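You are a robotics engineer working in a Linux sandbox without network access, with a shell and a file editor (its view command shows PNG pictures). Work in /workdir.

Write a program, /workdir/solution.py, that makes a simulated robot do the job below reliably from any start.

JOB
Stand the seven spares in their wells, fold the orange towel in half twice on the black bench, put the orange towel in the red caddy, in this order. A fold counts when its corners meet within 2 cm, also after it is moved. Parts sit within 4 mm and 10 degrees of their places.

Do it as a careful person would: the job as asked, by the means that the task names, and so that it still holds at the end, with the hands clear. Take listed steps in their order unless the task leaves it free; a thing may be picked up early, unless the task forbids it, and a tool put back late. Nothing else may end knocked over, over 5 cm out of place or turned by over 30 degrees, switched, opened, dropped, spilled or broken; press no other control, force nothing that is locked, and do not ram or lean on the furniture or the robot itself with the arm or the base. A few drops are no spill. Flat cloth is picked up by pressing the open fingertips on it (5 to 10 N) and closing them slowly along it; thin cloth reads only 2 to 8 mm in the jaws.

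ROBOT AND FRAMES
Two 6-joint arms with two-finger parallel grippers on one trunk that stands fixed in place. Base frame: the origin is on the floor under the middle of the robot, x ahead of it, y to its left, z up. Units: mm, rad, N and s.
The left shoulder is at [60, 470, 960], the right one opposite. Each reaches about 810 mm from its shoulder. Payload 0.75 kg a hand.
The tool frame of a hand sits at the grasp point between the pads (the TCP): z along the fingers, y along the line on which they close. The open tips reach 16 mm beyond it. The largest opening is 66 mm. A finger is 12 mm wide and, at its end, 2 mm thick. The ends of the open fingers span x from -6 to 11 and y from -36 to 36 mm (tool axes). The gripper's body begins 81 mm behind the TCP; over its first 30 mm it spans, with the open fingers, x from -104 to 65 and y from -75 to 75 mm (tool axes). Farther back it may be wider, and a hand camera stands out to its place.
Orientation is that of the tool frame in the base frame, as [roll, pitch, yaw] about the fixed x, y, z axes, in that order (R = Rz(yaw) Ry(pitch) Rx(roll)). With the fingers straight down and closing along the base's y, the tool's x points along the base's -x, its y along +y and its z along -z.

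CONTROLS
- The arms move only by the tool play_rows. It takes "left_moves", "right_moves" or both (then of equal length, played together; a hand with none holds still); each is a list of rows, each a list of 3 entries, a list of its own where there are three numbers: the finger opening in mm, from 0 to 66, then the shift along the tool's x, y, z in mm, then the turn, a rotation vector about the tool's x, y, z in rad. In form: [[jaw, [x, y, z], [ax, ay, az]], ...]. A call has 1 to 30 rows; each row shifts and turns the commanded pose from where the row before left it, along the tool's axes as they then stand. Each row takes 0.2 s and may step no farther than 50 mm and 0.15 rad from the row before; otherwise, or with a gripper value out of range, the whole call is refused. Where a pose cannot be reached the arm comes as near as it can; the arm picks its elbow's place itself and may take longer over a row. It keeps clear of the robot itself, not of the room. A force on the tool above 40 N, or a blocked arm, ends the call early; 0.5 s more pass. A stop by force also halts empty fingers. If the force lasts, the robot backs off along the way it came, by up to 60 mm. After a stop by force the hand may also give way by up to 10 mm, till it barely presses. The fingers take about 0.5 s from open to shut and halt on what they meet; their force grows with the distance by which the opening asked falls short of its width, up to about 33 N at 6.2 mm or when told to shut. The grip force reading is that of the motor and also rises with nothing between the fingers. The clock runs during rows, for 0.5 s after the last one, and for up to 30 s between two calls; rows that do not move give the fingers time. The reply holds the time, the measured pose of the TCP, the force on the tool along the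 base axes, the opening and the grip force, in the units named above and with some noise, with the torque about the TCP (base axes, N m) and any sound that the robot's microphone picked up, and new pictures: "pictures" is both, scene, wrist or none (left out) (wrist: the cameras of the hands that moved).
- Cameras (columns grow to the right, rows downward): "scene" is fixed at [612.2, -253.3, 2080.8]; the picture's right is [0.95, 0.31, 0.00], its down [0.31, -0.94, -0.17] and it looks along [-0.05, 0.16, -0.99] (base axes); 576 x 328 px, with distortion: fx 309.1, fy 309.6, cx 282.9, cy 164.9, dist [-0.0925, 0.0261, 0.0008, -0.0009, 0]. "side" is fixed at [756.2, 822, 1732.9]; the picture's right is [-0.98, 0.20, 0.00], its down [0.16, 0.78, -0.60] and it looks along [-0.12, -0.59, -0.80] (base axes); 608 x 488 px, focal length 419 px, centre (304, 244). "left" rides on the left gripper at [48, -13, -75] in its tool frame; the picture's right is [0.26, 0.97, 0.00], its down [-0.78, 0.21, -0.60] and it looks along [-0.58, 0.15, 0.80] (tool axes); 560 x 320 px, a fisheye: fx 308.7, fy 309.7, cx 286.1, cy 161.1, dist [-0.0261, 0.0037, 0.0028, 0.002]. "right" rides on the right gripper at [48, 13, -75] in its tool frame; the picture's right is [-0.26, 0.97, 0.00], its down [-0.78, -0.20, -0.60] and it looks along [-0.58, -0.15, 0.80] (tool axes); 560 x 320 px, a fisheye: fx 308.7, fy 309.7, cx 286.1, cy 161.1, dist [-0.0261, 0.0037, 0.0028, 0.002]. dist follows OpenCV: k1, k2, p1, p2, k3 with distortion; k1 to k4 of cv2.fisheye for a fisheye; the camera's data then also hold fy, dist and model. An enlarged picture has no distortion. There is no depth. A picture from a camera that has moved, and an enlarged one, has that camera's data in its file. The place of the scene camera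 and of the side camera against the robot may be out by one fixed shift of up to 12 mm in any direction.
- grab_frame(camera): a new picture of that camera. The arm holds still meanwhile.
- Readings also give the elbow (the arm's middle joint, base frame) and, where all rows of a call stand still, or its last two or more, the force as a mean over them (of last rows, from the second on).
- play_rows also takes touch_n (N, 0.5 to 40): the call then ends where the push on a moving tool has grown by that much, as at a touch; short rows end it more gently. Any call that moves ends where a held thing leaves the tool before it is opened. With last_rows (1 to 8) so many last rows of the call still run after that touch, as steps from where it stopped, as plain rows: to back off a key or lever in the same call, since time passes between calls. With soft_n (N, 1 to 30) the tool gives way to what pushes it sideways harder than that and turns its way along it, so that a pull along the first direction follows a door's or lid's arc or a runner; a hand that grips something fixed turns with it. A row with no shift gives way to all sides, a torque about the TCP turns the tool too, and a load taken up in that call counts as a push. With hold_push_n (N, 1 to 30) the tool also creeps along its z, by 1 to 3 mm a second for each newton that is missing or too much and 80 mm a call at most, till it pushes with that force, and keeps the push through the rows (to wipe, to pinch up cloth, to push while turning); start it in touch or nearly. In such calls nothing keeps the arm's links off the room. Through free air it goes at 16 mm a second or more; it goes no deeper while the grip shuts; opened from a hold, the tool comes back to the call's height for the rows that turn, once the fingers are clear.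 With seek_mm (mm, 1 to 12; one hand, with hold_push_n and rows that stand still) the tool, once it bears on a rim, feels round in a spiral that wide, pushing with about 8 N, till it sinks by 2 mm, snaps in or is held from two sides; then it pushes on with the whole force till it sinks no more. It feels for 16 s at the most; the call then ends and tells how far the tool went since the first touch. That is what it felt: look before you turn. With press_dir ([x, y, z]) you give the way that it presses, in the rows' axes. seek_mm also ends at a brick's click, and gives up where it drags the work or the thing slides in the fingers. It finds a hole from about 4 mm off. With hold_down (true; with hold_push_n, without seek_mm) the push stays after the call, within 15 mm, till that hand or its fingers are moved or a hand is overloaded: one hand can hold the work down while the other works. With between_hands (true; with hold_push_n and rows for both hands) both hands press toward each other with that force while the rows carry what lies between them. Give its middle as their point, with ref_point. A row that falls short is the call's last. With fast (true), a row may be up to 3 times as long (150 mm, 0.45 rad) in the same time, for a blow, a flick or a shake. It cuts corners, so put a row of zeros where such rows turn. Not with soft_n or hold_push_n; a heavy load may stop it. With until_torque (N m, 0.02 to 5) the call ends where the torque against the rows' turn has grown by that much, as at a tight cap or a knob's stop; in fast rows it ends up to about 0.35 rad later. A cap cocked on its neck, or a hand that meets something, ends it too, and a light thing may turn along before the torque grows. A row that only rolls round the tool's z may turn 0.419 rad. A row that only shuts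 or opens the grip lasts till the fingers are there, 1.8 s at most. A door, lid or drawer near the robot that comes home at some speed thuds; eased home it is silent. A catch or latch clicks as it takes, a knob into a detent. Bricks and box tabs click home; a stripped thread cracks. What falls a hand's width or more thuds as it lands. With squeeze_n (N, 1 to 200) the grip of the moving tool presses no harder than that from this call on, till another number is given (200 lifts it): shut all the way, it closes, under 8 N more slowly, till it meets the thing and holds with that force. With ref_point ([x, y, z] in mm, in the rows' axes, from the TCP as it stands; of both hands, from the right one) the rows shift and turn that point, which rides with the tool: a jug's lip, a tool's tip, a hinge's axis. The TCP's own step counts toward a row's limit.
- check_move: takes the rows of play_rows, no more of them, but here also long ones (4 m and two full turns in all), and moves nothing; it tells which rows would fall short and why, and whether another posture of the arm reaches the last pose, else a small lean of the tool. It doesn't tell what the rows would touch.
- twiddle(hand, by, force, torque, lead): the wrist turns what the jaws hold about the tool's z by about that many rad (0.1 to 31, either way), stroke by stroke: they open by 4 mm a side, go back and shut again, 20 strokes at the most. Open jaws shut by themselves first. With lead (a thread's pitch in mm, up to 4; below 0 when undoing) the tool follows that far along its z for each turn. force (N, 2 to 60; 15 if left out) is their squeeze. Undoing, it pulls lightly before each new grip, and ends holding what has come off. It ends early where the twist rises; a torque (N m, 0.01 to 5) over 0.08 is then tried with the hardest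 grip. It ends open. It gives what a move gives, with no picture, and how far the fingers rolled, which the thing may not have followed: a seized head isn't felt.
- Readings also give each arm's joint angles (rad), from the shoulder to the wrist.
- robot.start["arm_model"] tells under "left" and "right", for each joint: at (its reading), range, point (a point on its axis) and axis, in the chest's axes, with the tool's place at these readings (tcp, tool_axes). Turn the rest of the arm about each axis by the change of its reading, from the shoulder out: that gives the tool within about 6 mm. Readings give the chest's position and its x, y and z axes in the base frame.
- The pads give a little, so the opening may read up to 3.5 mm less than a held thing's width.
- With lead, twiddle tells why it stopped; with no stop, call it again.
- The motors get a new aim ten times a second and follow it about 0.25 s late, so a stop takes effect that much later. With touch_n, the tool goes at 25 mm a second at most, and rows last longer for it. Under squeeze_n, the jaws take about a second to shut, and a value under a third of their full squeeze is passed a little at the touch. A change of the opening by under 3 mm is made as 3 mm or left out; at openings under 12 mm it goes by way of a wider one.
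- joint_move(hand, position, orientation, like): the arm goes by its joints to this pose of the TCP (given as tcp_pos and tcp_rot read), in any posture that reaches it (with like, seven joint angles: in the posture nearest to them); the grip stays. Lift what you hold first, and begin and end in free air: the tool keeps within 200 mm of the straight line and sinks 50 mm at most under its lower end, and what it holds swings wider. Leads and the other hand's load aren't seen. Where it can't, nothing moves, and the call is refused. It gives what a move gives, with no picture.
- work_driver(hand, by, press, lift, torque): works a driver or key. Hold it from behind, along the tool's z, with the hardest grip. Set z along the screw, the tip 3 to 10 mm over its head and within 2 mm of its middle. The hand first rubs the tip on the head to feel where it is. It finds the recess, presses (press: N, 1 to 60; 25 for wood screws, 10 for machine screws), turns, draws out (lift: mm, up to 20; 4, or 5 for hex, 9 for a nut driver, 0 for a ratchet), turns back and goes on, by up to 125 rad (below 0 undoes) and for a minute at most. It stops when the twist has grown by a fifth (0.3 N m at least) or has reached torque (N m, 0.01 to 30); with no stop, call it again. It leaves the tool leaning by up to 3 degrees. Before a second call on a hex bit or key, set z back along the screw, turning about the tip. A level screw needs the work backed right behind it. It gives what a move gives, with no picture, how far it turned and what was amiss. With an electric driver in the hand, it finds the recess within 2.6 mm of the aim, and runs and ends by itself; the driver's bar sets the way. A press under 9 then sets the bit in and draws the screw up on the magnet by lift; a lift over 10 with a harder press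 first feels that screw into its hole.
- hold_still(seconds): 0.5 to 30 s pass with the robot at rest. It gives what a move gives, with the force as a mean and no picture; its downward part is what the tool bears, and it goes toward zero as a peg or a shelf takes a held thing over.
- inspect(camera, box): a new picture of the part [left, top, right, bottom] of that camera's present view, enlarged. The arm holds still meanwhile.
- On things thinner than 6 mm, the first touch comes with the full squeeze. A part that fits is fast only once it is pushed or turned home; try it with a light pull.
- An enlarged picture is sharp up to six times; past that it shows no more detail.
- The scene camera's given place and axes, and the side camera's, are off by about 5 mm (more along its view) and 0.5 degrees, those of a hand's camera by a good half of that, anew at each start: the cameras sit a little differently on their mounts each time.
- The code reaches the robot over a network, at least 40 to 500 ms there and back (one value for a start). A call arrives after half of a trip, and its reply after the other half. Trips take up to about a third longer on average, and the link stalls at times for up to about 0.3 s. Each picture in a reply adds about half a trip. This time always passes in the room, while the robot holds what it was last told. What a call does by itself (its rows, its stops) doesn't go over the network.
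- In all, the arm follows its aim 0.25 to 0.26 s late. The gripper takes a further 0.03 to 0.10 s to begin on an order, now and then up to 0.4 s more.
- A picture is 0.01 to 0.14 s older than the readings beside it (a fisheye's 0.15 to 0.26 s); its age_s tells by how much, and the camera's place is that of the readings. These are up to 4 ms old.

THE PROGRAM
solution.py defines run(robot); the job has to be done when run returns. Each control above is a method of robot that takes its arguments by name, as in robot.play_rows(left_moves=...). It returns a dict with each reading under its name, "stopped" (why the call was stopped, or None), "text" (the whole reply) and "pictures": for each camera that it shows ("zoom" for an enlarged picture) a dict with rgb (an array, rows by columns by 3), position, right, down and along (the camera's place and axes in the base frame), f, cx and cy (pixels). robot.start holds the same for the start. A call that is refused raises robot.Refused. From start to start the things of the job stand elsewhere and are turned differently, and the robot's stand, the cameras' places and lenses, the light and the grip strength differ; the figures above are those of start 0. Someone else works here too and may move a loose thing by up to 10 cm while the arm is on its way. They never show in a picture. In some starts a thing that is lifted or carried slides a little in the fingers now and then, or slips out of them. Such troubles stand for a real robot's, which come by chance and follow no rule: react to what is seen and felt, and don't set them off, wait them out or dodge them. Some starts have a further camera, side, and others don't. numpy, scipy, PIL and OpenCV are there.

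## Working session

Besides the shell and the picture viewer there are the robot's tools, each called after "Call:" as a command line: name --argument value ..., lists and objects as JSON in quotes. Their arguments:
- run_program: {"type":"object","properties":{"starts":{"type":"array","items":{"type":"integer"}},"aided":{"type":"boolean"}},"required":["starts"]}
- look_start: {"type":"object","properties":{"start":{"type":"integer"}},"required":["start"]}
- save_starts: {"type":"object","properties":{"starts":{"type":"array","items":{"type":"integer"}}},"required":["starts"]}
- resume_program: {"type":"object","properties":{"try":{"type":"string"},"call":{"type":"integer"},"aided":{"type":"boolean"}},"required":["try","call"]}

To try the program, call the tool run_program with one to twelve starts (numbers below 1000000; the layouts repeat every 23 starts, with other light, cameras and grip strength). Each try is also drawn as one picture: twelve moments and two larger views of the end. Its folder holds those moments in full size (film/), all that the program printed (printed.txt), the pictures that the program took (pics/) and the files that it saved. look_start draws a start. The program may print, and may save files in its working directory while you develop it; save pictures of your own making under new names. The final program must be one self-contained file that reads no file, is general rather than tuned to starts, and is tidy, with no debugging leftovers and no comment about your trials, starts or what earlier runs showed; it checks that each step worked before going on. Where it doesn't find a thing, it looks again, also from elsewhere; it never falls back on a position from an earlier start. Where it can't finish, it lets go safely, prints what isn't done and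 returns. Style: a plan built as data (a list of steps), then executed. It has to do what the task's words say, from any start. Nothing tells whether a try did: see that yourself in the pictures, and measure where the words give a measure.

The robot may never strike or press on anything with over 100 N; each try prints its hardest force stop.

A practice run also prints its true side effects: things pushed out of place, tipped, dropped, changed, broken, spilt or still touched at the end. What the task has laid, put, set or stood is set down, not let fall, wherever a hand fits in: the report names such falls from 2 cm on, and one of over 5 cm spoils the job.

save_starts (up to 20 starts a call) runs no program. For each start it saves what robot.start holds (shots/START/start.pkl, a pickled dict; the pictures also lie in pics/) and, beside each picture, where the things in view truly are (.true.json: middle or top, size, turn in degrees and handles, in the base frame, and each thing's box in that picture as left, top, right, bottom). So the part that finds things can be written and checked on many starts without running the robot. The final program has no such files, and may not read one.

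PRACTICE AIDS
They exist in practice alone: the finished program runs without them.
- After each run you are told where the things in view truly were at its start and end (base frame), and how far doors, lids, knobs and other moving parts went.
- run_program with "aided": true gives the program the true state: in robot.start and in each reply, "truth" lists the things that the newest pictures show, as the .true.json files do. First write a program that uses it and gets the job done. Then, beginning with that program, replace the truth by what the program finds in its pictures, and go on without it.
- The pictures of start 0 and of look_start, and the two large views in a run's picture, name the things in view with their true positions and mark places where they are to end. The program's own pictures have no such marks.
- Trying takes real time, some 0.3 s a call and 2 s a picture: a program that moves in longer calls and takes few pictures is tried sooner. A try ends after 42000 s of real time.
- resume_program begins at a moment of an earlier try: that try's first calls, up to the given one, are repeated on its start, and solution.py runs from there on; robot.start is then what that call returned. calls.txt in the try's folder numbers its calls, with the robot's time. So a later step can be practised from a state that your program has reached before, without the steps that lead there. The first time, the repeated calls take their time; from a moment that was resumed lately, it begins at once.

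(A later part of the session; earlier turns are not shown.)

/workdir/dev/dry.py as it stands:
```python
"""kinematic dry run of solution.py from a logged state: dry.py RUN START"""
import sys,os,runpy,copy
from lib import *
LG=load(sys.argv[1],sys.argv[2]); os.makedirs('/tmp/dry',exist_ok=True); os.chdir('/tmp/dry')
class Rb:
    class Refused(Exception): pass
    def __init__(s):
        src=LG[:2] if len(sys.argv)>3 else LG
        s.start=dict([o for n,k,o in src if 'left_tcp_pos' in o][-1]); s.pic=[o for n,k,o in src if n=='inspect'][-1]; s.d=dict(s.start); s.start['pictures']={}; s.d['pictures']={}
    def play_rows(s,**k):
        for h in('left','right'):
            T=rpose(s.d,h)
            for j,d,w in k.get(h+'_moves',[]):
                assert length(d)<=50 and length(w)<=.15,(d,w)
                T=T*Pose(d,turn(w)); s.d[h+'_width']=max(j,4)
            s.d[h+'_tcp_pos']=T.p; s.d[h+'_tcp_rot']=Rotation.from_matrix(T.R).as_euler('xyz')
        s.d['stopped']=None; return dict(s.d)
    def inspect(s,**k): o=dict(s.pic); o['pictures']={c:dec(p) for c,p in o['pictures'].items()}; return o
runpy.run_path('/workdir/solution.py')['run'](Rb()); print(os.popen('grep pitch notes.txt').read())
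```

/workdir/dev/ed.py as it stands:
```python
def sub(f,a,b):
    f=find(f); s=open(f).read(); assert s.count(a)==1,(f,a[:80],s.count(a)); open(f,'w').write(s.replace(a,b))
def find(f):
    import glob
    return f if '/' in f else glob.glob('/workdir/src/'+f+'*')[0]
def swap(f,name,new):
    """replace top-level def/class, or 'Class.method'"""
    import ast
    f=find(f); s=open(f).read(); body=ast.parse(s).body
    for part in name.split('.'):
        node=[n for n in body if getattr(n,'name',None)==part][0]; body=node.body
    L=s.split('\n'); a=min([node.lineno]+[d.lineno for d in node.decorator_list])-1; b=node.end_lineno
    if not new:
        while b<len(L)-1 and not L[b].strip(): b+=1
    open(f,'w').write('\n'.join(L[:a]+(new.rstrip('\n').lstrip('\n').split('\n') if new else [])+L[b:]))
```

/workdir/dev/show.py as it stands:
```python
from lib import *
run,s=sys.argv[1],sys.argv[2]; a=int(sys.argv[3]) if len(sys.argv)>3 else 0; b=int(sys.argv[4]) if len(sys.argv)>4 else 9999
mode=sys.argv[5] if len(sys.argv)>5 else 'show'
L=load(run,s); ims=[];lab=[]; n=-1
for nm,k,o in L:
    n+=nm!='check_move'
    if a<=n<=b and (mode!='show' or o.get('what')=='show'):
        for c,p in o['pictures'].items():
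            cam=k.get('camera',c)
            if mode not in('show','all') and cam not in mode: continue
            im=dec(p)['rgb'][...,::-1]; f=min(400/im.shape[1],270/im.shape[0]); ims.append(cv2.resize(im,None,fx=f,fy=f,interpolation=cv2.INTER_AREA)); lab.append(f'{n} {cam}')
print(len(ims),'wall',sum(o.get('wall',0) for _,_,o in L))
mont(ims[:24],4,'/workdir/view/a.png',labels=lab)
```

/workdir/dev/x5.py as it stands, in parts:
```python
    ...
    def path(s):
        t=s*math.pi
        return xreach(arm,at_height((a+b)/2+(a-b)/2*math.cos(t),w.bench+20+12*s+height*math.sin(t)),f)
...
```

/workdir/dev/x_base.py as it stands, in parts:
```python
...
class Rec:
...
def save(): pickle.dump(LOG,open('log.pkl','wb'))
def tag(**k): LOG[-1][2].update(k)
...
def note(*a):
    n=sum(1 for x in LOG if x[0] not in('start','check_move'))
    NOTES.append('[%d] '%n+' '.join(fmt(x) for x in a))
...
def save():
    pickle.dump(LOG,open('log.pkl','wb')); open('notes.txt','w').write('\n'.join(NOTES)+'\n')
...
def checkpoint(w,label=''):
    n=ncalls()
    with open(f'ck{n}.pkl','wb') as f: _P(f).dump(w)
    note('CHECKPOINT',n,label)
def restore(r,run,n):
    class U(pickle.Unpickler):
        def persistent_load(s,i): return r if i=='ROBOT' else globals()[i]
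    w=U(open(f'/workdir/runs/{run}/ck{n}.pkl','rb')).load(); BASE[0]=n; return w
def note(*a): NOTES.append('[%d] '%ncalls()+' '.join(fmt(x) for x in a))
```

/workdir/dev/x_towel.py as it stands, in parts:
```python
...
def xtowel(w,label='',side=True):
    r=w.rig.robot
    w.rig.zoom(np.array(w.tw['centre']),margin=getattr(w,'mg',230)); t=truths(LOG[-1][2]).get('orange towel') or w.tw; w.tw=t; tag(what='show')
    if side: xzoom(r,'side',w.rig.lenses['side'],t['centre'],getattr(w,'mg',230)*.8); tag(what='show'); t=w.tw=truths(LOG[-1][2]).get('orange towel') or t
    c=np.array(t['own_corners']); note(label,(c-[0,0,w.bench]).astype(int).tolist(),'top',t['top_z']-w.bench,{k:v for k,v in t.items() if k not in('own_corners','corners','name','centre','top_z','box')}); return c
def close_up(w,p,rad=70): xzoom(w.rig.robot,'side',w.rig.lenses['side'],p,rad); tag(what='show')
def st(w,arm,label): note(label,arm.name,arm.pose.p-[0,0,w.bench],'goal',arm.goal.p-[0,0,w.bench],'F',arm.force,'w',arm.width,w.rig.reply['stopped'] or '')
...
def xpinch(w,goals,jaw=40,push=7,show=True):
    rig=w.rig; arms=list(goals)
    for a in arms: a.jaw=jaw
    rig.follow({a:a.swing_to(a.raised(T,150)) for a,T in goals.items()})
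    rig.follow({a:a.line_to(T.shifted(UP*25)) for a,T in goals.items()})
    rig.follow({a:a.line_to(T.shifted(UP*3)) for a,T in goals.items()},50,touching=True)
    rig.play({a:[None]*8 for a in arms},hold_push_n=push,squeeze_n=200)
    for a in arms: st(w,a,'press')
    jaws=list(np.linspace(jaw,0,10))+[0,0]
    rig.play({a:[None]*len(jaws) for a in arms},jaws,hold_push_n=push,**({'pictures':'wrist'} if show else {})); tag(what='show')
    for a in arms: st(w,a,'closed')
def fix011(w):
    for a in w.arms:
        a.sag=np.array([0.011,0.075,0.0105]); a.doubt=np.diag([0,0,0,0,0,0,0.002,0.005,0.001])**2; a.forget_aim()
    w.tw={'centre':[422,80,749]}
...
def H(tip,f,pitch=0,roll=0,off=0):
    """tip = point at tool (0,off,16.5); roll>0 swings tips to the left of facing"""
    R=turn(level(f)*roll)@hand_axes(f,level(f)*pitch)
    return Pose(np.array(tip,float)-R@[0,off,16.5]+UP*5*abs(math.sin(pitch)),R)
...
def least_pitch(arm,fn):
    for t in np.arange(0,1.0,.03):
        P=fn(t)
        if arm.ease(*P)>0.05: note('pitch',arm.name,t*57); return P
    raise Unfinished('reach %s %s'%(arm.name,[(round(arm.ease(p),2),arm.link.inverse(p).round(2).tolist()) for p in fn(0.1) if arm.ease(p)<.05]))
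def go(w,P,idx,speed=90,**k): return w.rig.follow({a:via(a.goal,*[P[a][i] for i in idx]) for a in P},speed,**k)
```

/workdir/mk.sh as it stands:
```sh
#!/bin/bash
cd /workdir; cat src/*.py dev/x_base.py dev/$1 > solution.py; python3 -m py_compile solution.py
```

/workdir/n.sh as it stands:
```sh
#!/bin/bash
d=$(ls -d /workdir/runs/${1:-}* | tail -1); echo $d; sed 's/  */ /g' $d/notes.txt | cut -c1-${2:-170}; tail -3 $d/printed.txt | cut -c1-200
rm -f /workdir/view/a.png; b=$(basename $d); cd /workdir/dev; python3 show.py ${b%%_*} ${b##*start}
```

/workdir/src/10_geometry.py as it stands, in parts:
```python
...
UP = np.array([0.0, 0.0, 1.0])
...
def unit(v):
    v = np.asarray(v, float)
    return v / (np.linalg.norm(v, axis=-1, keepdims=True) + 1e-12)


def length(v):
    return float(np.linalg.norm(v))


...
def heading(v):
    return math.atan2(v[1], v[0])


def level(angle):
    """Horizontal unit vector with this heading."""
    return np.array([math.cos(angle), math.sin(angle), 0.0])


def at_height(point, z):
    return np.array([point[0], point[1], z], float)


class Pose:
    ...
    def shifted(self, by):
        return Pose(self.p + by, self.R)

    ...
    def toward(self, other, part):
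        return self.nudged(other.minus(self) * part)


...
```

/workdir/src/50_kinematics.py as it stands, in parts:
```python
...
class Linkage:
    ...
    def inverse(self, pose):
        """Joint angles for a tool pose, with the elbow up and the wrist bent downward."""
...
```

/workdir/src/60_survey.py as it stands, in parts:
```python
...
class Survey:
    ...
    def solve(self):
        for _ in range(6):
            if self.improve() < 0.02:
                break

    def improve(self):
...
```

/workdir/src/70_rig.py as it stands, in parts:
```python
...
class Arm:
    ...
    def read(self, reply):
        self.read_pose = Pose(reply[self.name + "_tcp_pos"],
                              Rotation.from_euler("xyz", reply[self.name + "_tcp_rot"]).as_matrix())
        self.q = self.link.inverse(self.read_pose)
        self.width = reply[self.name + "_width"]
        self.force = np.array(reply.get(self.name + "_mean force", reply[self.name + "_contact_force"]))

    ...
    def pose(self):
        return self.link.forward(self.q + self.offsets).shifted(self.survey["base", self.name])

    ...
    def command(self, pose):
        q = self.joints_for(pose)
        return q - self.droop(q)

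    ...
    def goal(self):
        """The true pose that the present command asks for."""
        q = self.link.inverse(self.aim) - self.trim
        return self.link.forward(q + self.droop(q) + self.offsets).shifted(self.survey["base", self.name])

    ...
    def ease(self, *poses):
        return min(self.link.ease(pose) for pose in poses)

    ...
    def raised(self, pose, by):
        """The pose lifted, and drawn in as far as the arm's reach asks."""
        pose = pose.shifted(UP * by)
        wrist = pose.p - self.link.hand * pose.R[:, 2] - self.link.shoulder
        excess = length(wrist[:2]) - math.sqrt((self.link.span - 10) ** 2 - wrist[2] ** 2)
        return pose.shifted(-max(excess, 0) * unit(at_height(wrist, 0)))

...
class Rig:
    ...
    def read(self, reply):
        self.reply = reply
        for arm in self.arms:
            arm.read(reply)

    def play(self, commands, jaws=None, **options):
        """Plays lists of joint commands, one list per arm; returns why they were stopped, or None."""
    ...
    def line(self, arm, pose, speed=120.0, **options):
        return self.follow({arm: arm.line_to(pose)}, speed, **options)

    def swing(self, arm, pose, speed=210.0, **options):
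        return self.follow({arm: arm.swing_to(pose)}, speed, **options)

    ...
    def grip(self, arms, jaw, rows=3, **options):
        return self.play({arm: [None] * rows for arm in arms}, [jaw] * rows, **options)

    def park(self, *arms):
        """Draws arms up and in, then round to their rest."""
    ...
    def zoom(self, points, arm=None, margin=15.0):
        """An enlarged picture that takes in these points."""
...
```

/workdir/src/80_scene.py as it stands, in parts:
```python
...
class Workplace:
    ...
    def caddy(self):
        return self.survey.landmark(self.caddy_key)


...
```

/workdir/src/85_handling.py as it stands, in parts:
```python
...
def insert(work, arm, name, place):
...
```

Call:
resume_program --try "011_start1" --call 269 --aided true

```text
start 1: the program crashed; ended at 587 s after 1 calls; force stops 0; side effects: none; picture: runs/018_start1/film.png
truly, at the start (base frame, mm): grease pot middle [610.0, 338.0, 768.0], turned 177.0 degrees; small descaler bottle middle [305.0, 315.0, 786.0], turned -118.0 degrees; yellow thermostat carton middle [424.0, 337.0, 779.0], turned -13.0 degrees; drain valve middle [415.0, 518.0, 772.0], turned 112.0 degrees; anode rod middle [431.0, 416.0, 793.0], turned -47.0 degrees; sealant stick middle [583.0, 497.0, 780.0], turned -133.0 degrees; blue lamp carton middle [466.0, 515.0, 772.0], turned 95.0 degrees; orange towel middle [422.0, 80.0, 749.0], its own corners [[326.0, -136.0, 747.0], [576.0, -98.0, 750.0], [514.0, 295.0, 747.0], [272.0, 259.0, 747.0]], 97% lying open; black bench top [631.0, 43.0, 744.0], turned -85.0 degrees; red caddy top [530.0, -363.0, 748.0], turned -85.0 degrees; red caddy middle [527.0, -327.0, 759.0], turned -85.0 degrees
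truly, at the end (base frame, mm): grease pot middle [656.0, -205.0, 772.0], turned 75.0 degrees; small descaler bottle middle [604.0, -209.0, 790.0], turned 174.0 degrees; yellow thermostat carton middle [557.0, -214.0, 783.0], turned -85.0 degrees; drain valve middle [510.0, -218.0, 776.0], turned -2.0 degrees; anode rod middle [465.0, -221.0, 797.0], turned -126.0 degrees; sealant stick middle [422.0, -224.0, 784.0], turned 134.0 degrees; blue lamp carton middle [378.0, -228.0, 776.0], turned 5.0 degrees; orange towel middle [422.0, 80.0, 749.0], its own corners [[326.0, -136.0, 747.0], [576.0, -98.0, 750.0], [514.0, 295.0, 747.0], [272.0, 259.0, 747.0]], 97% lying open; black bench top [631.0, 43.0, 744.0], turned -85.0 degrees; red caddy top [531.0, -363.0, 748.0], turned -85.0 degrees
Traceback (most recent call last):
  File "solution.py", line 1376, in run
    P[a]=least_pitch(a,lambda t:[H(at_height(A[a],b+4),f0,t),H(at_height(A[a],b+35),f0,t),H(at_height(A[a],b+140),f0,t),H(B+U*160+UP*135,f1,t),H(B+U*95+UP*70,f1,t,sg*.3),H(B+U*25+UP*14,f1,t,sg*.7),H(B+UP*8,f1,t,sg*.7),H(B-U*28+UP*25,f1,t,sg*.7),H(B-U*28+UP*150,f1,t)])
         ~~~~~~~~~~~^^^^^^^^^^^^^^^^^^^^^^^^^^^^^^^^^^^^^^^^^^^^^^^^^^^^^^^^^^^^^^^^^^^^^^^^^^^^^^^^^^^^^^^^^^^^^^^^^^^^^^^^^^^^^^^^^^^^^^^^^^^^^^^^^^^^^^^^^^^^^^^^^^^^^^^^^^^^^^^^^^^^^^^^^^^^^^^^^^^^^^^^^^^^^^^^^^^^^^^^^^^^^^^^^^^^^^^^^^^^^^^^^^^^^^^^^^^^^^^^^^^^^^^^
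  File "<string>", line 63, in least_pitch
<run_path>.Unfinished: reach right [(-0.16, [0.6, 1.15, 0.2, 0.09, 1.75, -1.04])]
```

```bash
cd /workdir; ./n.sh
```

```text
/workdir/runs/018_start1
[270] start ((326 -136 0) (576 -98 3) (514 295 0) (272 259 0)) top 15.96 {'lies_open': 0.97}
[270] pitch left 0.00
         ~~~~~~~~~~~^^^^^^^^^^^^^^^^^^^^^^^^^^^^^^^^^^^^^^^^^^^^^^^^^^^^^^^^^^^^^^^^^^^^^^^^^^^^^^^^^^^^^^^^^^^^^^^^^^^^^^^^^^^^^^^^^^^^^^^^^^^^^^^^^^^^^^^^^^^^^^^^^^^^^^^^^^^^^^^^^^^^^^^^^^^^^^^^^^^^
  File "<string>", line 63, in least_pitch
<run_path>.Unfinished: reach right [(-0.16, [0.6, 1.15, 0.2, 0.09, 1.75, -1.04])]
0 wall 0.5800862312316895Traceback (most recent call last):
  File "/workdir/dev/show.py", line 13, in <module>
    mont(ims[:24],4,'/workdir/view/a.png',labels=lab)
    ~~~~^^^^^^^^^^^^^^^^^^^^^^^^^^^^^^^^^^^^^^^^^^^^^
  File "/workdir/dev/mont.py", line 4, in mont
    h=max(i.shape[0] for i in ims); w=max(i.shape[1] for i in ims)
ValueError: max() iterable argument is empty
```

View /workdir/view/a.png

```text
The path /workdir/view/a.png does not exist. Please provide a valid path.
```

```bash
cd /workdir; cat >> dev/x_towel.py <<'EOF'
def xfold1(w,inset=45,jaw=36):
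    rig=w.rig; L,R=w.arms; b=w.bench
    c=xtowel(w,'start',False); tag(what=None)
    u=unit(at_height(c[1]+c[2]-c[0]-c[3],0)); v=np.cross(UP,u)
    A={L:(c[2]+c[3])/2-v*inset,R:(c[0]+c[1])/2+v*inset}; half=length(A[L]-A[R])/2
    U,V=w.caddy.R[:,0],w.caddy.R[:,1]; m=w.caddy([-15,0,0]); m=m+V*(10-m[1]); P={}
    for a,sg in((L,1),(R,-1)):
        f0,f1=heading(-sg*v),heading(-sg*V); B=m+V*sg*half
        def fn(t):
            ro=-sg*next((x for x in np.arange(.6,0,-.05) if a.ease(H(B+U*25+UP*25,f1,t,-sg*x))>.06),0); w.ro=ro
            return [H(at_height(A[a],b+4),f0,t),H(at_height(A[a],b+35),f0,t),H(at_height(A[a],b+140),f0,t),
                H(B-U*155+UP*135,f1,t),H(B-U*90+UP*70,f1,t,ro/2),H(B-U*22+UP*14,f1,t,ro),H(B+UP*8,f1,t,ro),H(B+U*25+UP*25,f1,t,ro),H(B+U*25+UP*150,f1,t)]
        P[a]=least_pitch(a,fn); note('pitch roll',w.ro)
    xpinch(w,{a:P[a][0] for a in P},jaw,show=False)
    go(w,P,[1],60); go(w,P,[2]); go(w,P,[3]); go(w,P,[4,5,6],touching=True); rig.grip([L,R],20); go(w,P,[7,8]); rig.park(L,R)
    w.tw['centre']=m-U*60; c=xtowel(w,'fold1'); checkpoint(w); return c
EOF
cat > dev/x8.py <<'EOF'
exec(open('/workdir/dev/x_towel.py').read())
def run(robot):
    r=Rec(robot)
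    try:
        w=restore(r,'011_start1',269); fix011(w); rig=w.rig; L,R=w.arms; b=w.bench
        c=xfold1(w)
        v=unit(at_height(c[2]+c[3]-c[0]-c[1],0)); u=np.cross(v,UP); f=heading(u)
        e=at_height((c[2]+c[3])/2+u*45,b); L.jaw=60; ro=-.8
        S=lambda d,z,off=31: H(e+v*d+UP*z,f,0,ro,off)
        rig.swing(L,S(15,150)); rig.line(L,S(15,15)); rig.line(L,S(15,-8),40,touching=True,pictures='wrist'); tag(what='show'); st(w,L,'down')
        rig.line(L,S(-12,-8),20,touching=True,pictures='wrist'); tag(what='show'); st(w,L,'in')
        rig.line(L,S(-30,-8),20,touching=True,pictures='wrist'); tag(what='show'); st(w,L,'in'); close_up(w,e,100)
        rig.grip([L],0,pictures='wrist',squeeze_n=200); tag(what='show'); st(w,L,'shut')
        rig.line(L,H(e-v*70+UP*60,f),60,pictures='wrist'); tag(what='show'); st(w,L,'up'); close_up(w,e-v*50,100); xtowel(w,'up')
    finally: save()
EOF
./mk.sh x8.py; cd dev; python3 dry.py 16 1 first 2>&1 | tail -5 | cut -c1-200
```

```text
[270] pitch left 0.00
[270] pitch roll -0.25
[270] pitch right 0.00
[270] pitch roll 0.05
```

Call:
resume_program --try "011_start1" --call 269 --aided true

```text
start 1: the program ran to its end; ended at 655 s after 26 calls; force stops 1, the hardest at 45 N; side effects: drip towel is still touched; picture: runs/019_start1/film.png
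truly, at the start (base frame, mm): grease pot middle [610.0, 338.0, 768.0], turned 177.0 degrees; small descaler bottle middle [305.0, 315.0, 786.0], turned -118.0 degrees; yellow thermostat carton middle [424.0, 337.0, 779.0], turned -13.0 degrees; drain valve middle [415.0, 518.0, 772.0], turned 112.0 degrees; anode rod middle [431.0, 416.0, 793.0], turned -47.0 degrees; sealant stick middle [583.0, 497.0, 780.0], turned -133.0 degrees; blue lamp carton middle [466.0, 515.0, 772.0], turned 95.0 degrees; orange towel middle [422.0, 80.0, 749.0], its own corners [[326.0, -136.0, 747.0], [576.0, -98.0, 750.0], [514.0, 295.0, 747.0], [272.0, 259.0, 747.0]], 97% lying open; black bench top [631.0, 43.0, 744.0], turned -85.0 degrees; red caddy top [530.0, -363.0, 748.0], turned -85.0 degrees; red caddy middle [527.0, -327.0, 759.0], turned -85.0 degrees
truly, at the end (base frame, mm): grease pot middle [656.0, -205.0, 772.0], turned 75.0 degrees; small descaler bottle middle [604.0, -209.0, 790.0], turned 174.0 degrees; yellow thermostat carton middle [557.0, -214.0, 783.0], turned -85.0 degrees; drain valve middle [510.0, -218.0, 776.0], turned -2.0 degrees; anode rod middle [465.0, -221.0, 797.0], turned -126.0 degrees; sealant stick middle [422.0, -224.0, 784.0], turned 134.0 degrees; blue lamp carton middle [378.0, -228.0, 776.0], turned 5.0 degrees; orange towel middle [424.0, -2.0, 764.0], its own corners [[387.0, -187.0, 777.0], [410.0, -184.0, 747.0], [360.0, 146.0, 821.0], [354.0, 119.0, 845.0]], 44% lying open; black bench top [631.0, 43.0, 744.0], turned -85.0 degrees; red caddy top [531.0, -363.0, 748.0], turned -85.0 degrees; red caddy middle [528.0, -327.0, 759.0], turned -85.0 degrees
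```

```bash
cd /workdir; ./n.sh
```

```text
/workdir/runs/019_start1
[270] start ((326 -136 0) (576 -98 3) (514 295 0) (272 259 0)) top 15.96 {'lies_open': 0.97}
[270] pitch left 0.00
[270] pitch roll -0.25
[270] pitch right 0.00
[270] pitch roll 0.05
[274] press left [400.7 233.6 18.3] goal [400.5 233.7 18.2] F [-1.2 1.8 9.1] w 35.00 
[274] press right [446.4 -74. 18.6] goal [446.5 -73.9 18.6] F [-3. -3.4 7.5] w 35.00 
[275] closed left [402.2 232.8 19.1] goal [402. 232.8 19. ] F [1.3 0.5 7.6] w 3.80 
[275] closed right [449.7 -72.8 19.4] goal [449.7 -72.6 19.4] F [ 0.7 -0.1 8.1] w 4.30 
[284] fold1 ((387 -187 30) (410 -184 0) (353 197 0) (348 194 4)) top 30.96 {'lies_open': 0.49}
[284] CHECKPOINT 284 
[287] down left [392.4 208.2 32.9] goal [394.3 206.1 25.8] F [-15. 13.6 28.2] w 58.60 
[288] STOPPED stopped in row 6 (left hand): the force on the tool passed its limit at 45 N (the readings are from after the stop); the commanded pose is now the measured 
[288] in left [398.6 203.5 34. ] goal [398.5 203.4 34. ] F [ 0.3 -0.3 1.2] w 59.80 stopped in row 6 (left hand): the force on the tool passed its limit at 45 N (the readi
[289] in left [416.7 179.3 33.6] goal [399.9 161.5 25.7] F [-6.8 16.7 20.6] w 59.30 
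[291] shut left [399.4 161.2 24.5] goal [399.9 161.5 25.7] F [-2.1 2.9 4.1] w 5.80 
[292] up left [404.6 132.1 78.2] goal [404.4 132.2 78.1] F [-2.4 3.5 0.5] w 5.50 
[295] up ((387 -187 30) (410 -184 0) (360 146 74) (354 119 98)) top 99.96 {'lies_open': 0.44}
11 wall 122.33332514762878
```

View /workdir/view/a.png

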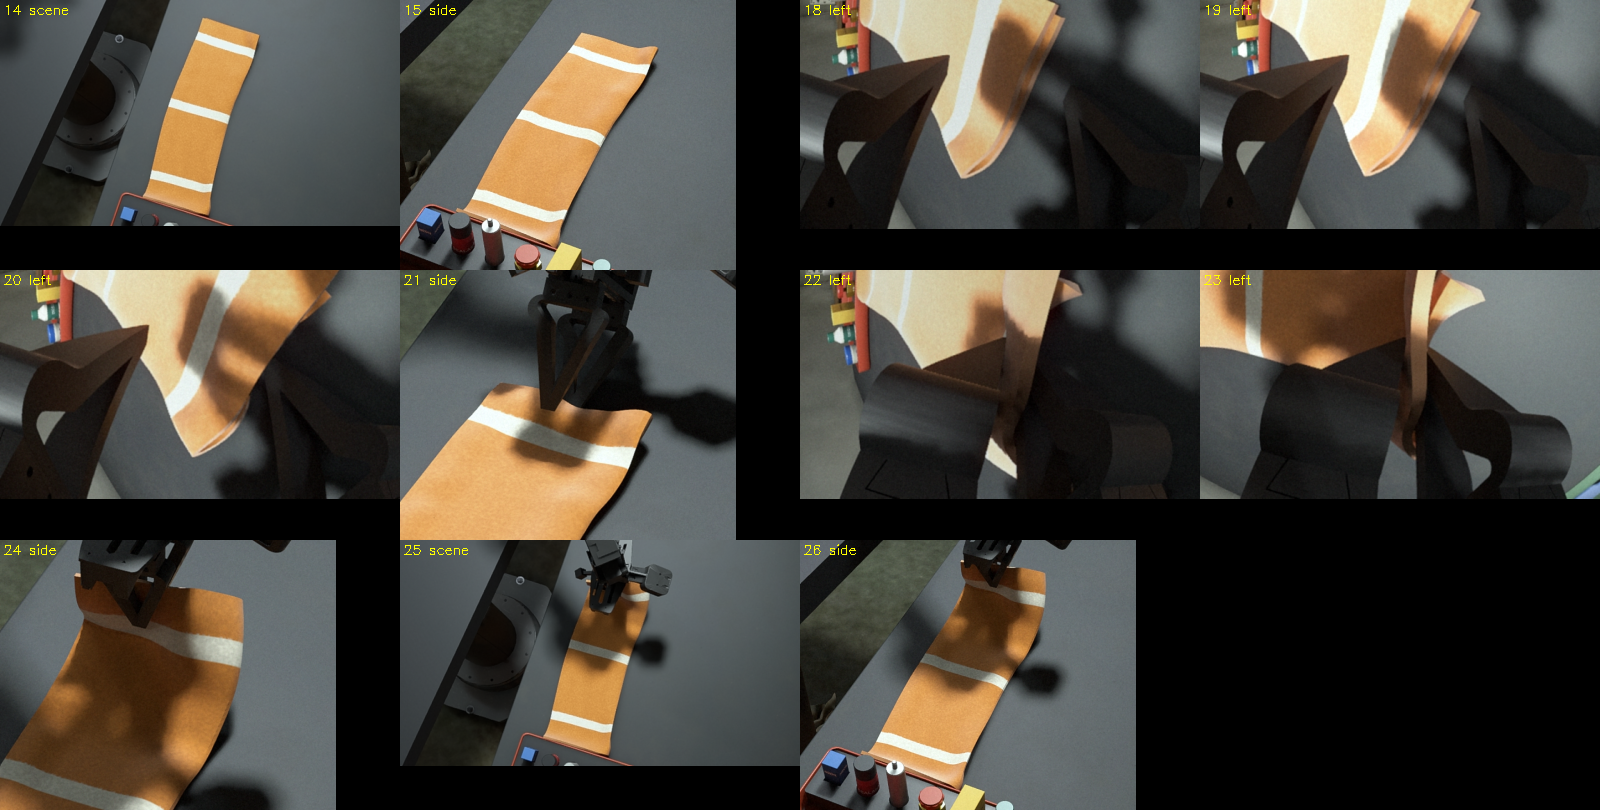

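```bash
cd /workdir; sed -i 's/m=w.caddy(\[-15,0,0\]); m=m+V\*(10-m\[1\])/m=w.caddy([-15,395,0]); m=m+V*max(10-m[1],0)/' dev/x_towel.py; cat >> dev/x_towel.py <<'EOF'
def xscoop(w,a,e,d,f,depth=27,jaw=60,ro=.8,push=2):
    """e edge point, d direction into cloth, f facing"""
    rig=w.rig; sg=np.sign(np.cross(level(f),d)[2]); a.jaw=jaw
    S=lambda s,z,off=jaw/2+1: H(e+d*s+UP*z,f,0,sg*ro,-sg*off)
    rig.swing(a,S(-15,150)); rig.line(a,S(-15,14)); rig.line(a,S(-15,4),40)
    dn=lambda:(-a.aim.R[2]).tolist()
    rig.play({a:[None]*6},hold_push_n=push,press_dir=dn()); st(w,a,'down'); note(a.pose([0,-sg*(jaw/2+1),16.5])-e)
    err=S(depth,0).p-a.pose.p; err[2]=0
    rig.line(a,a.goal.shifted(err),20,touching=True,pictures='wrist',hold_push_n=push,press_dir=dn()); tag(what='show'); st(w,a,'in'); note(a.pose([0,-sg*(jaw/2+1),16.5])-e)
    g=a.goal; js=np.linspace(jaw,0,9)[1:]; end=S(depth+2,6,3)
    rig.play({a:[a.command(g.toward(end,min(1,(jaw-j)/(jaw-6)))) for j in js]+[None]*2},list(js)+[0,0],squeeze_n=200,pictures='wrist'); tag(what='show'); st(w,a,'shut')
def xfold2(w):
    rig=w.rig; L,R=w.arms; b=w.bench; c=np.array(w.tw['own_corners'])
    v=unit(at_height(c[2]+c[3]-c[0]-c[1],0)); u=np.cross(v,UP); f=heading(u)
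    e=at_height((c[2]+c[3])/2+u*55,b); xscoop(w,L,e,-v,f)
    end=at_height((c[0]+c[1])/2+u*55,b); drag=max(350-w.caddy.inverse()(end)[1],-end[1])
    rig.line(L,H(e-v*15+UP*20,f,0,-.7),50); rig.line(L,H(e+v*(drag-27)+UP*20,f,0,-.7),100)
    w.tw['centre']=end+v*(drag+150); c=xtowel(w,'dragged',False)
    end=at_height((c[0]+c[1])/2+u*55,b)
    P=[H(end+v*290+UP*100,f,0,-.3),H(end+v*200+UP*175,f),H(end+v*110+UP*100,f),H(end+v*45+UP*35,f),H(end+v*31+UP*15,f)]; note('pitch ease',L.ease(*P))
    go(w,{L:P},[0,1,2]); close_up(w,end+v*100+UP*50,130); go(w,{L:P},[3,4],60,touching=True,pictures='wrist'); tag(what='show'); close_up(w,end+v*50,100); st(w,L,'end')
    rig.grip([L],14); rig.line(L,H(end-v*30+UP*24,f),40,pictures='wrist'); tag(what='show'); rig.line(L,L.raised(L.goal,120)); rig.park(L)
    w.tw['centre']=end+v*100; w.mg=130; xtowel(w,'fold2'); checkpoint(w)
EOF
cat > dev/x8.py <<'EOF'
exec(open('/workdir/dev/x_towel.py').read())
def run(robot):
    r=Rec(robot)
    try:
        w=restore(r,'011_start1',269); fix011(w); xfold1(w); xfold2(w)
    finally: save()
EOF
./mk.sh x8.py; cd dev; python3 dry.py 16 1 first 2>&1 | tail -5 | cut -c1-200
```

```text
[270] pitch roll -0.40
[270] pitch right 10.26
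[270] pitch roll 0
[293] pitch ease -1.06
```

```bash
cd /workdir; sed -i 's/\[1\],-end\[1\])/[1],20-end[1])/' dev/x_towel.py
```

```text
(no output)
```

Call:
resume_program --try "011_start1" --call 269 --aided true

```text
start 1: the program ran to its end; ended at 672 s after 34 calls; force stops 0; side effects: drip towel is still touched; picture: runs/020_start1/film.png
truly, at the start (base frame, mm): grease pot middle [610.0, 338.0, 768.0], turned 177.0 degrees; small descaler bottle middle [305.0, 315.0, 786.0], turned -118.0 degrees; yellow thermostat carton middle [424.0, 337.0, 779.0], turned -13.0 degrees; drain valve middle [415.0, 518.0, 772.0], turned 112.0 degrees; anode rod middle [431.0, 416.0, 793.0], turned -47.0 degrees; sealant stick middle [583.0, 497.0, 780.0], turned -133.0 degrees; blue lamp carton middle [466.0, 515.0, 772.0], turned 95.0 degrees; orange towel middle [422.0, 80.0, 749.0], its own corners [[326.0, -136.0, 747.0], [576.0, -98.0, 750.0], [514.0, 295.0, 747.0], [272.0, 259.0, 747.0]], 97% lying open; black bench top [631.0, 43.0, 744.0], turned -85.0 degrees; red caddy top [530.0, -363.0, 748.0], turned -85.0 degrees; red caddy middle [527.0, -327.0, 759.0], turned -85.0 degrees
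truly, at the end (base frame, mm): grease pot middle [656.0, -205.0, 772.0], turned 75.0 degrees; small descaler bottle middle [604.0, -209.0, 790.0], turned 174.0 degrees; yellow thermostat carton middle [557.0, -214.0, 783.0], turned -85.0 degrees; drain valve middle [510.0, -218.0, 776.0], turned -2.0 degrees; anode rod middle [465.0, -221.0, 797.0], turned -126.0 degrees; sealant stick middle [422.0, -224.0, 784.0], turned 134.0 degrees; blue lamp carton middle [378.0, -228.0, 776.0], turned 5.0 degrees; orange towel middle [165.0, 216.0, 871.0], its own corners [[209.0, 146.0, 711.0], [221.0, 170.0, 704.0], [100.0, 289.0, 1011.0], [50.0, 283.0, 1025.0]], 21% lying open; black bench top [631.0, 43.0, 744.0], turned -85.0 degrees; red caddy top [531.0, -363.0, 748.0], turned -85.0 degrees
```

```bash
cd /workdir; ./n.sh | tail -n +10
```

```text
[275] closed left [400.6 232.9 18.8] goal [400.4 232.9 18.7] F [0.5 1.2 7.7] w 26.60 stopped in row 3 (left hand): the held thing left the tool; the commanded pose is now
[275] closed right [447.3 -74.9 20.2] goal [447.4 -74.8 20.3] F [-1.1 -2.7 9.9] w 26.90 stopped in row 3 (left hand): the held thing left the tool; the commanded pose is 
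[284] fold1 ((378 -145 0) (381 -107 0) (348 249 0) (344 246 5)) top 20.96 {'lies_open': 0.51}
[284] CHECKPOINT 284 
[288] down left [400.2 258.3 33.5] goal [400. 258.2 33.5] F [-2.4 1.7 4.2] w 59.30 
[288] [-1.4 15.6 -0.3]
[289] in left [407.7 221.3 33.6] goal [407.6 221.2 33.6] F [-2.8 5.1 4.6] w 59.30 
[289] [ 5.6 -21.4 -0.1]
[290] shut left [402.5 222. 23.5] goal [402.3 233. 19.7] F [ 0.3 -0.7 1.1] w 10.30 
[293] dragged ((349 4 0) (354 35 0) (343 385 7) (338 394 29)) top 38.96 {'lies_open': 0.5}
[293] pitch ease 0.23
[297] end left [407.9 55.4 37.4] goal [403.5 55.3 31.4] F [-3.2 4.9 2.8] w 10.30 
[303] fold2 ((209 147 -35) (222 171 -42) (100 289 264) (50 283 278)) top 297.96 {'lies_open': 0.21}
[303] CHECKPOINT 303 
11 wall 177.41000843048096
```

View /workdir/view/a.png

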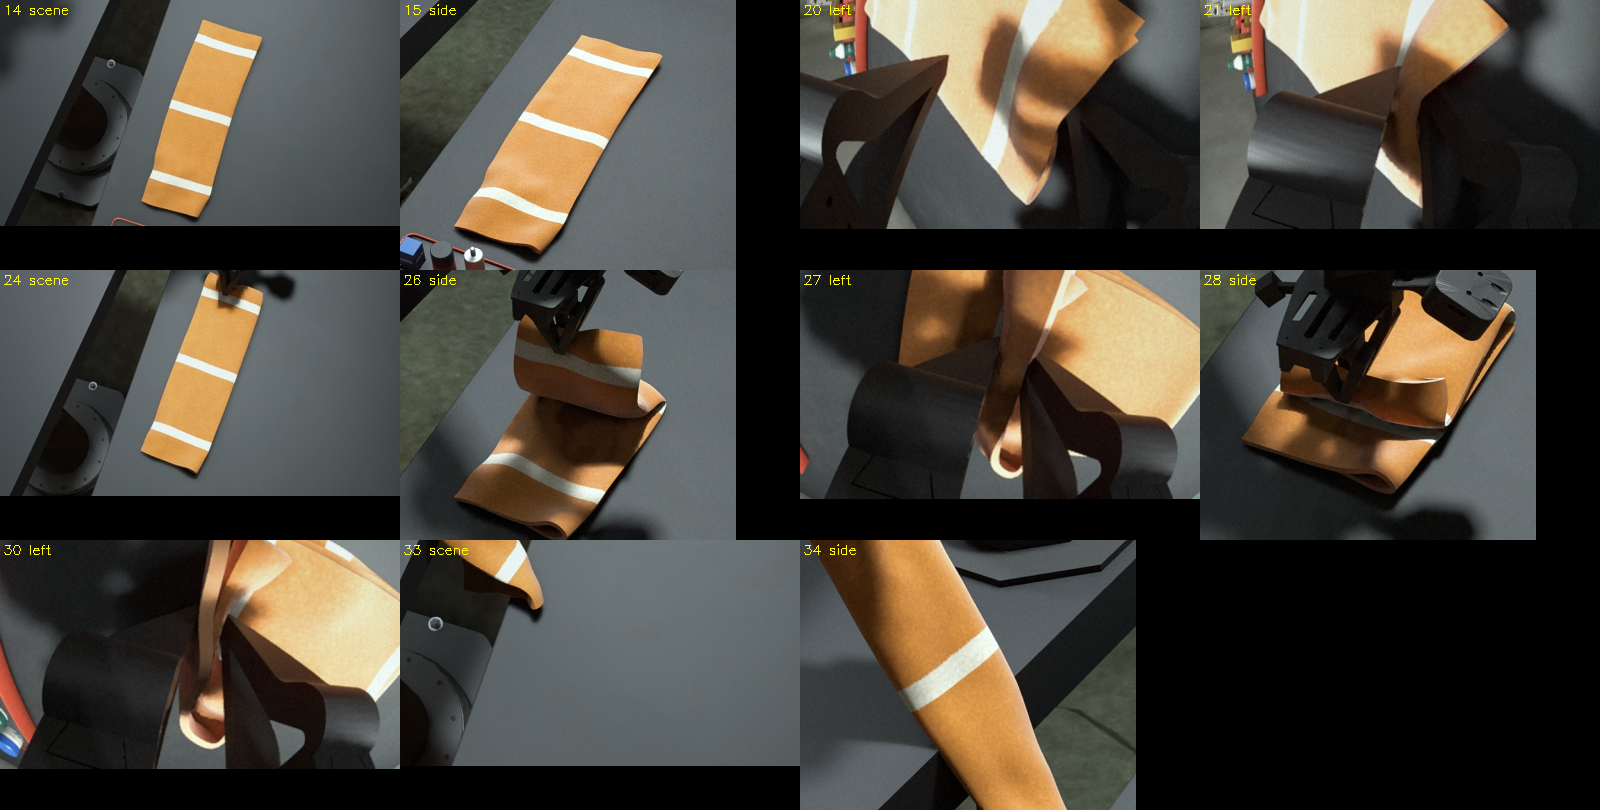

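```bash
cd /workdir; python3 - <<'EOF'
import sys; sys.path.insert(0,'/workdir/dev')
from ed import *
f='/workdir/dev/x_towel.py'
sub(f,"ro=.8,push=2):","ro=.8,push=2,speed=20):")
sub(f,"rig.line(a,a.goal.shifted(err),20,","rig.line(a,a.goal.shifted(err),speed,")
sub(f,"end=S(depth+2,6,3)","end=H(e+d*(depth+8)+UP*12,f,0,sg*.75,-sg*3)")
sub(f,"""    rig.play({a:[None]*len(jaws) for a in arms},jaws,hold_push_n=push,**({'pictures':'wrist'} if show else {})); tag(what='show')
""","""    for _ in range(6):
        js=[j for j in jaws if j<max(a.width for a in arms)]
        if not rig.play({a:[None]*len(js) for a in arms},js,hold_push_n=push): break
""")
EOF
cat > dev/x8.py <<'EOF'
exec(open('/workdir/dev/x_towel.py').read())
def run(robot):
    r=Rec(robot)
    try:
        w=restore(r,'020_start1',284); rig=w.rig; L,R=w.arms; b=w.bench; v=w.caddy.R[:,1]; u=w.caddy.R[:,0]; f=heading(u)
        for ro,speed,push in((1.0,20,2),(1.0,120,2),(.8,120,3)):
            c=np.array(w.tw['own_corners']); e=at_height((c[2]+c[3])/2+u*50,b); note('TEST',ro,speed,push)
            xscoop(w,L,e,-v,f,30,66,ro,push,speed)
            rig.line(L,H(e-v*20+UP*40,f,0,-.3),50); st(w,L,'up'); close_up(w,L.pose.p,80); rig.zoom(L.pose([0,0,0]),L,45); tag(what='show')
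            rig.line(L,H(e+v*5+UP*10,f,0,-.7),50); rig.line(L,L.goal,50); rig.play({L:[L.command(L.goal.shifted(UP*9))]*3},[30]*3); rig.line(L,L.goal.shifted(v*50+UP*10),50); rig.line(L,L.goal.shifted(UP*100+v*80)); xtowel(w,'after',False); tag(what=None)
    finally: save()
EOF
./mk.sh x8.py; cd dev; python3 dry.py 16 1 first 2>&1 | tail -5 | cut -c1-200
```

```text
(no output)
```

Call:
resume_program --try "020_start1" --call 284 --aided true

```text
start 1: the program ran to its end; ended at 725 s after 45 calls; force stops 0; side effects: none; picture: runs/021_start1/film.png
truly, at the start (base frame, mm): grease pot middle [610.0, 338.0, 768.0], turned 177.0 degrees; small descaler bottle middle [305.0, 315.0, 786.0], turned -118.0 degrees; yellow thermostat carton middle [424.0, 337.0, 779.0], turned -13.0 degrees; drain valve middle [415.0, 518.0, 772.0], turned 112.0 degrees; anode rod middle [431.0, 416.0, 793.0], turned -47.0 degrees; sealant stick middle [583.0, 497.0, 780.0], turned -133.0 degrees; blue lamp carton middle [466.0, 515.0, 772.0], turned 95.0 degrees; orange towel middle [422.0, 80.0, 749.0], its own corners [[326.0, -136.0, 747.0], [576.0, -98.0, 750.0], [514.0, 295.0, 747.0], [272.0, 259.0, 747.0]], 97% lying open; black bench top [631.0, 43.0, 744.0], turned -85.0 degrees; red caddy top [530.0, -363.0, 748.0], turned -85.0 degrees; red caddy middle [527.0, -327.0, 759.0], turned -85.0 degrees
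truly, at the end (base frame, mm): grease pot middle [656.0, -205.0, 772.0], turned 75.0 degrees; small descaler bottle middle [604.0, -209.0, 790.0], turned 174.0 degrees; yellow thermostat carton middle [557.0, -214.0, 783.0], turned -85.0 degrees; drain valve middle [510.0, -218.0, 776.0], turned -2.0 degrees; anode rod middle [465.0, -221.0, 797.0], turned -126.0 degrees; sealant stick middle [422.0, -224.0, 784.0], turned 134.0 degrees; blue lamp carton middle [378.0, -228.0, 776.0], turned 5.0 degrees; orange towel middle [402.0, 179.0, 752.0], its own corners [[350.0, -14.0, 749.0], [355.0, 11.0, 747.0], [331.0, 369.0, 747.0], [332.0, 374.0, 755.0]], 49% lying open; black bench top [631.0, 43.0, 744.0], turned -85.0 degrees; red caddy top [531.0, -363.0, 748.0], turned -85.0 degrees
```

```bash
cd /workdir; ./n.sh | sed 's/goal \[[^]]*\]//'
```

```text
/workdir/runs/021_start1
[284] TEST 1.00 20 2
[288] down left [393.5 261.8 37.6]  F [-2.6 1.6 4.5] w 65.50 
[288] [-2.9 14.7 0.1]
[289] in left [401.3 219.8 37.7]  F [-4.2 4.4 6.7] w 65.50 
[289] [ 4.9 -27.1 0.2]
[290] shut left [395.7 220.7 19.5]  F [-0.3 0.7 0.4] w 8.60 
[291] up left [396.9 233.8 51.9]  F [ 0.1 -0.3 -2.6] w 8.20 
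[299] after ((365 -103 0) (369 -72 0) (345 288 0) (340 289 6)) top 22.96 {'lies_open': 0.5}
[299] TEST 1.00 120 2
[303] down left [392.3 304.2 37.5]  F [-2.1 1.6 3.5] w 65.30 
[303] [-0.6 16.4 0. ]
[304] in left [394.6 256.8 38.2]  F [-2.6 1.5 1.7] w 65.50 
[304] [ 1.8 -31. 0.7]
[305] shut left [393.1 263.2 21.2]  F [-0.3 -0.3 0.1] w 8.90 
[306] up left [394.5 275.7 54.8]  F [ 0.1 -0.1 -2.2] w 8.60 
[314] after ((357 -60 1) (362 -33 0) (340 329 0) (339 331 6)) top 23.96 {'lies_open': 0.5}
[314] TEST 0.80 120 3
[318] down left [388.2 337.3 35.9]  F [-3. 1.7 5.3] w 65.50 
[318] [-2.3 14.9 -0. ]
[319] in left [396.9 295.8 36.3]  F [-3.1 5.1 6.1] w 66.00 
[319] [ 6.4 -26.4 0.4]
[320] shut left [392.7 298.2 27.9]  F [0.1 0.2 1.4] w 8.90 
[321] up left [388.6 312.4 54.1]  F [-0.4 -0.1 -2.5] w 8.90 
[329] after ((350 -14 2) (355 11 0) (331 369 0) (332 374 8)) top 24.96 {'lies_open': 0.49}
12 wall 192.27746319770813
```

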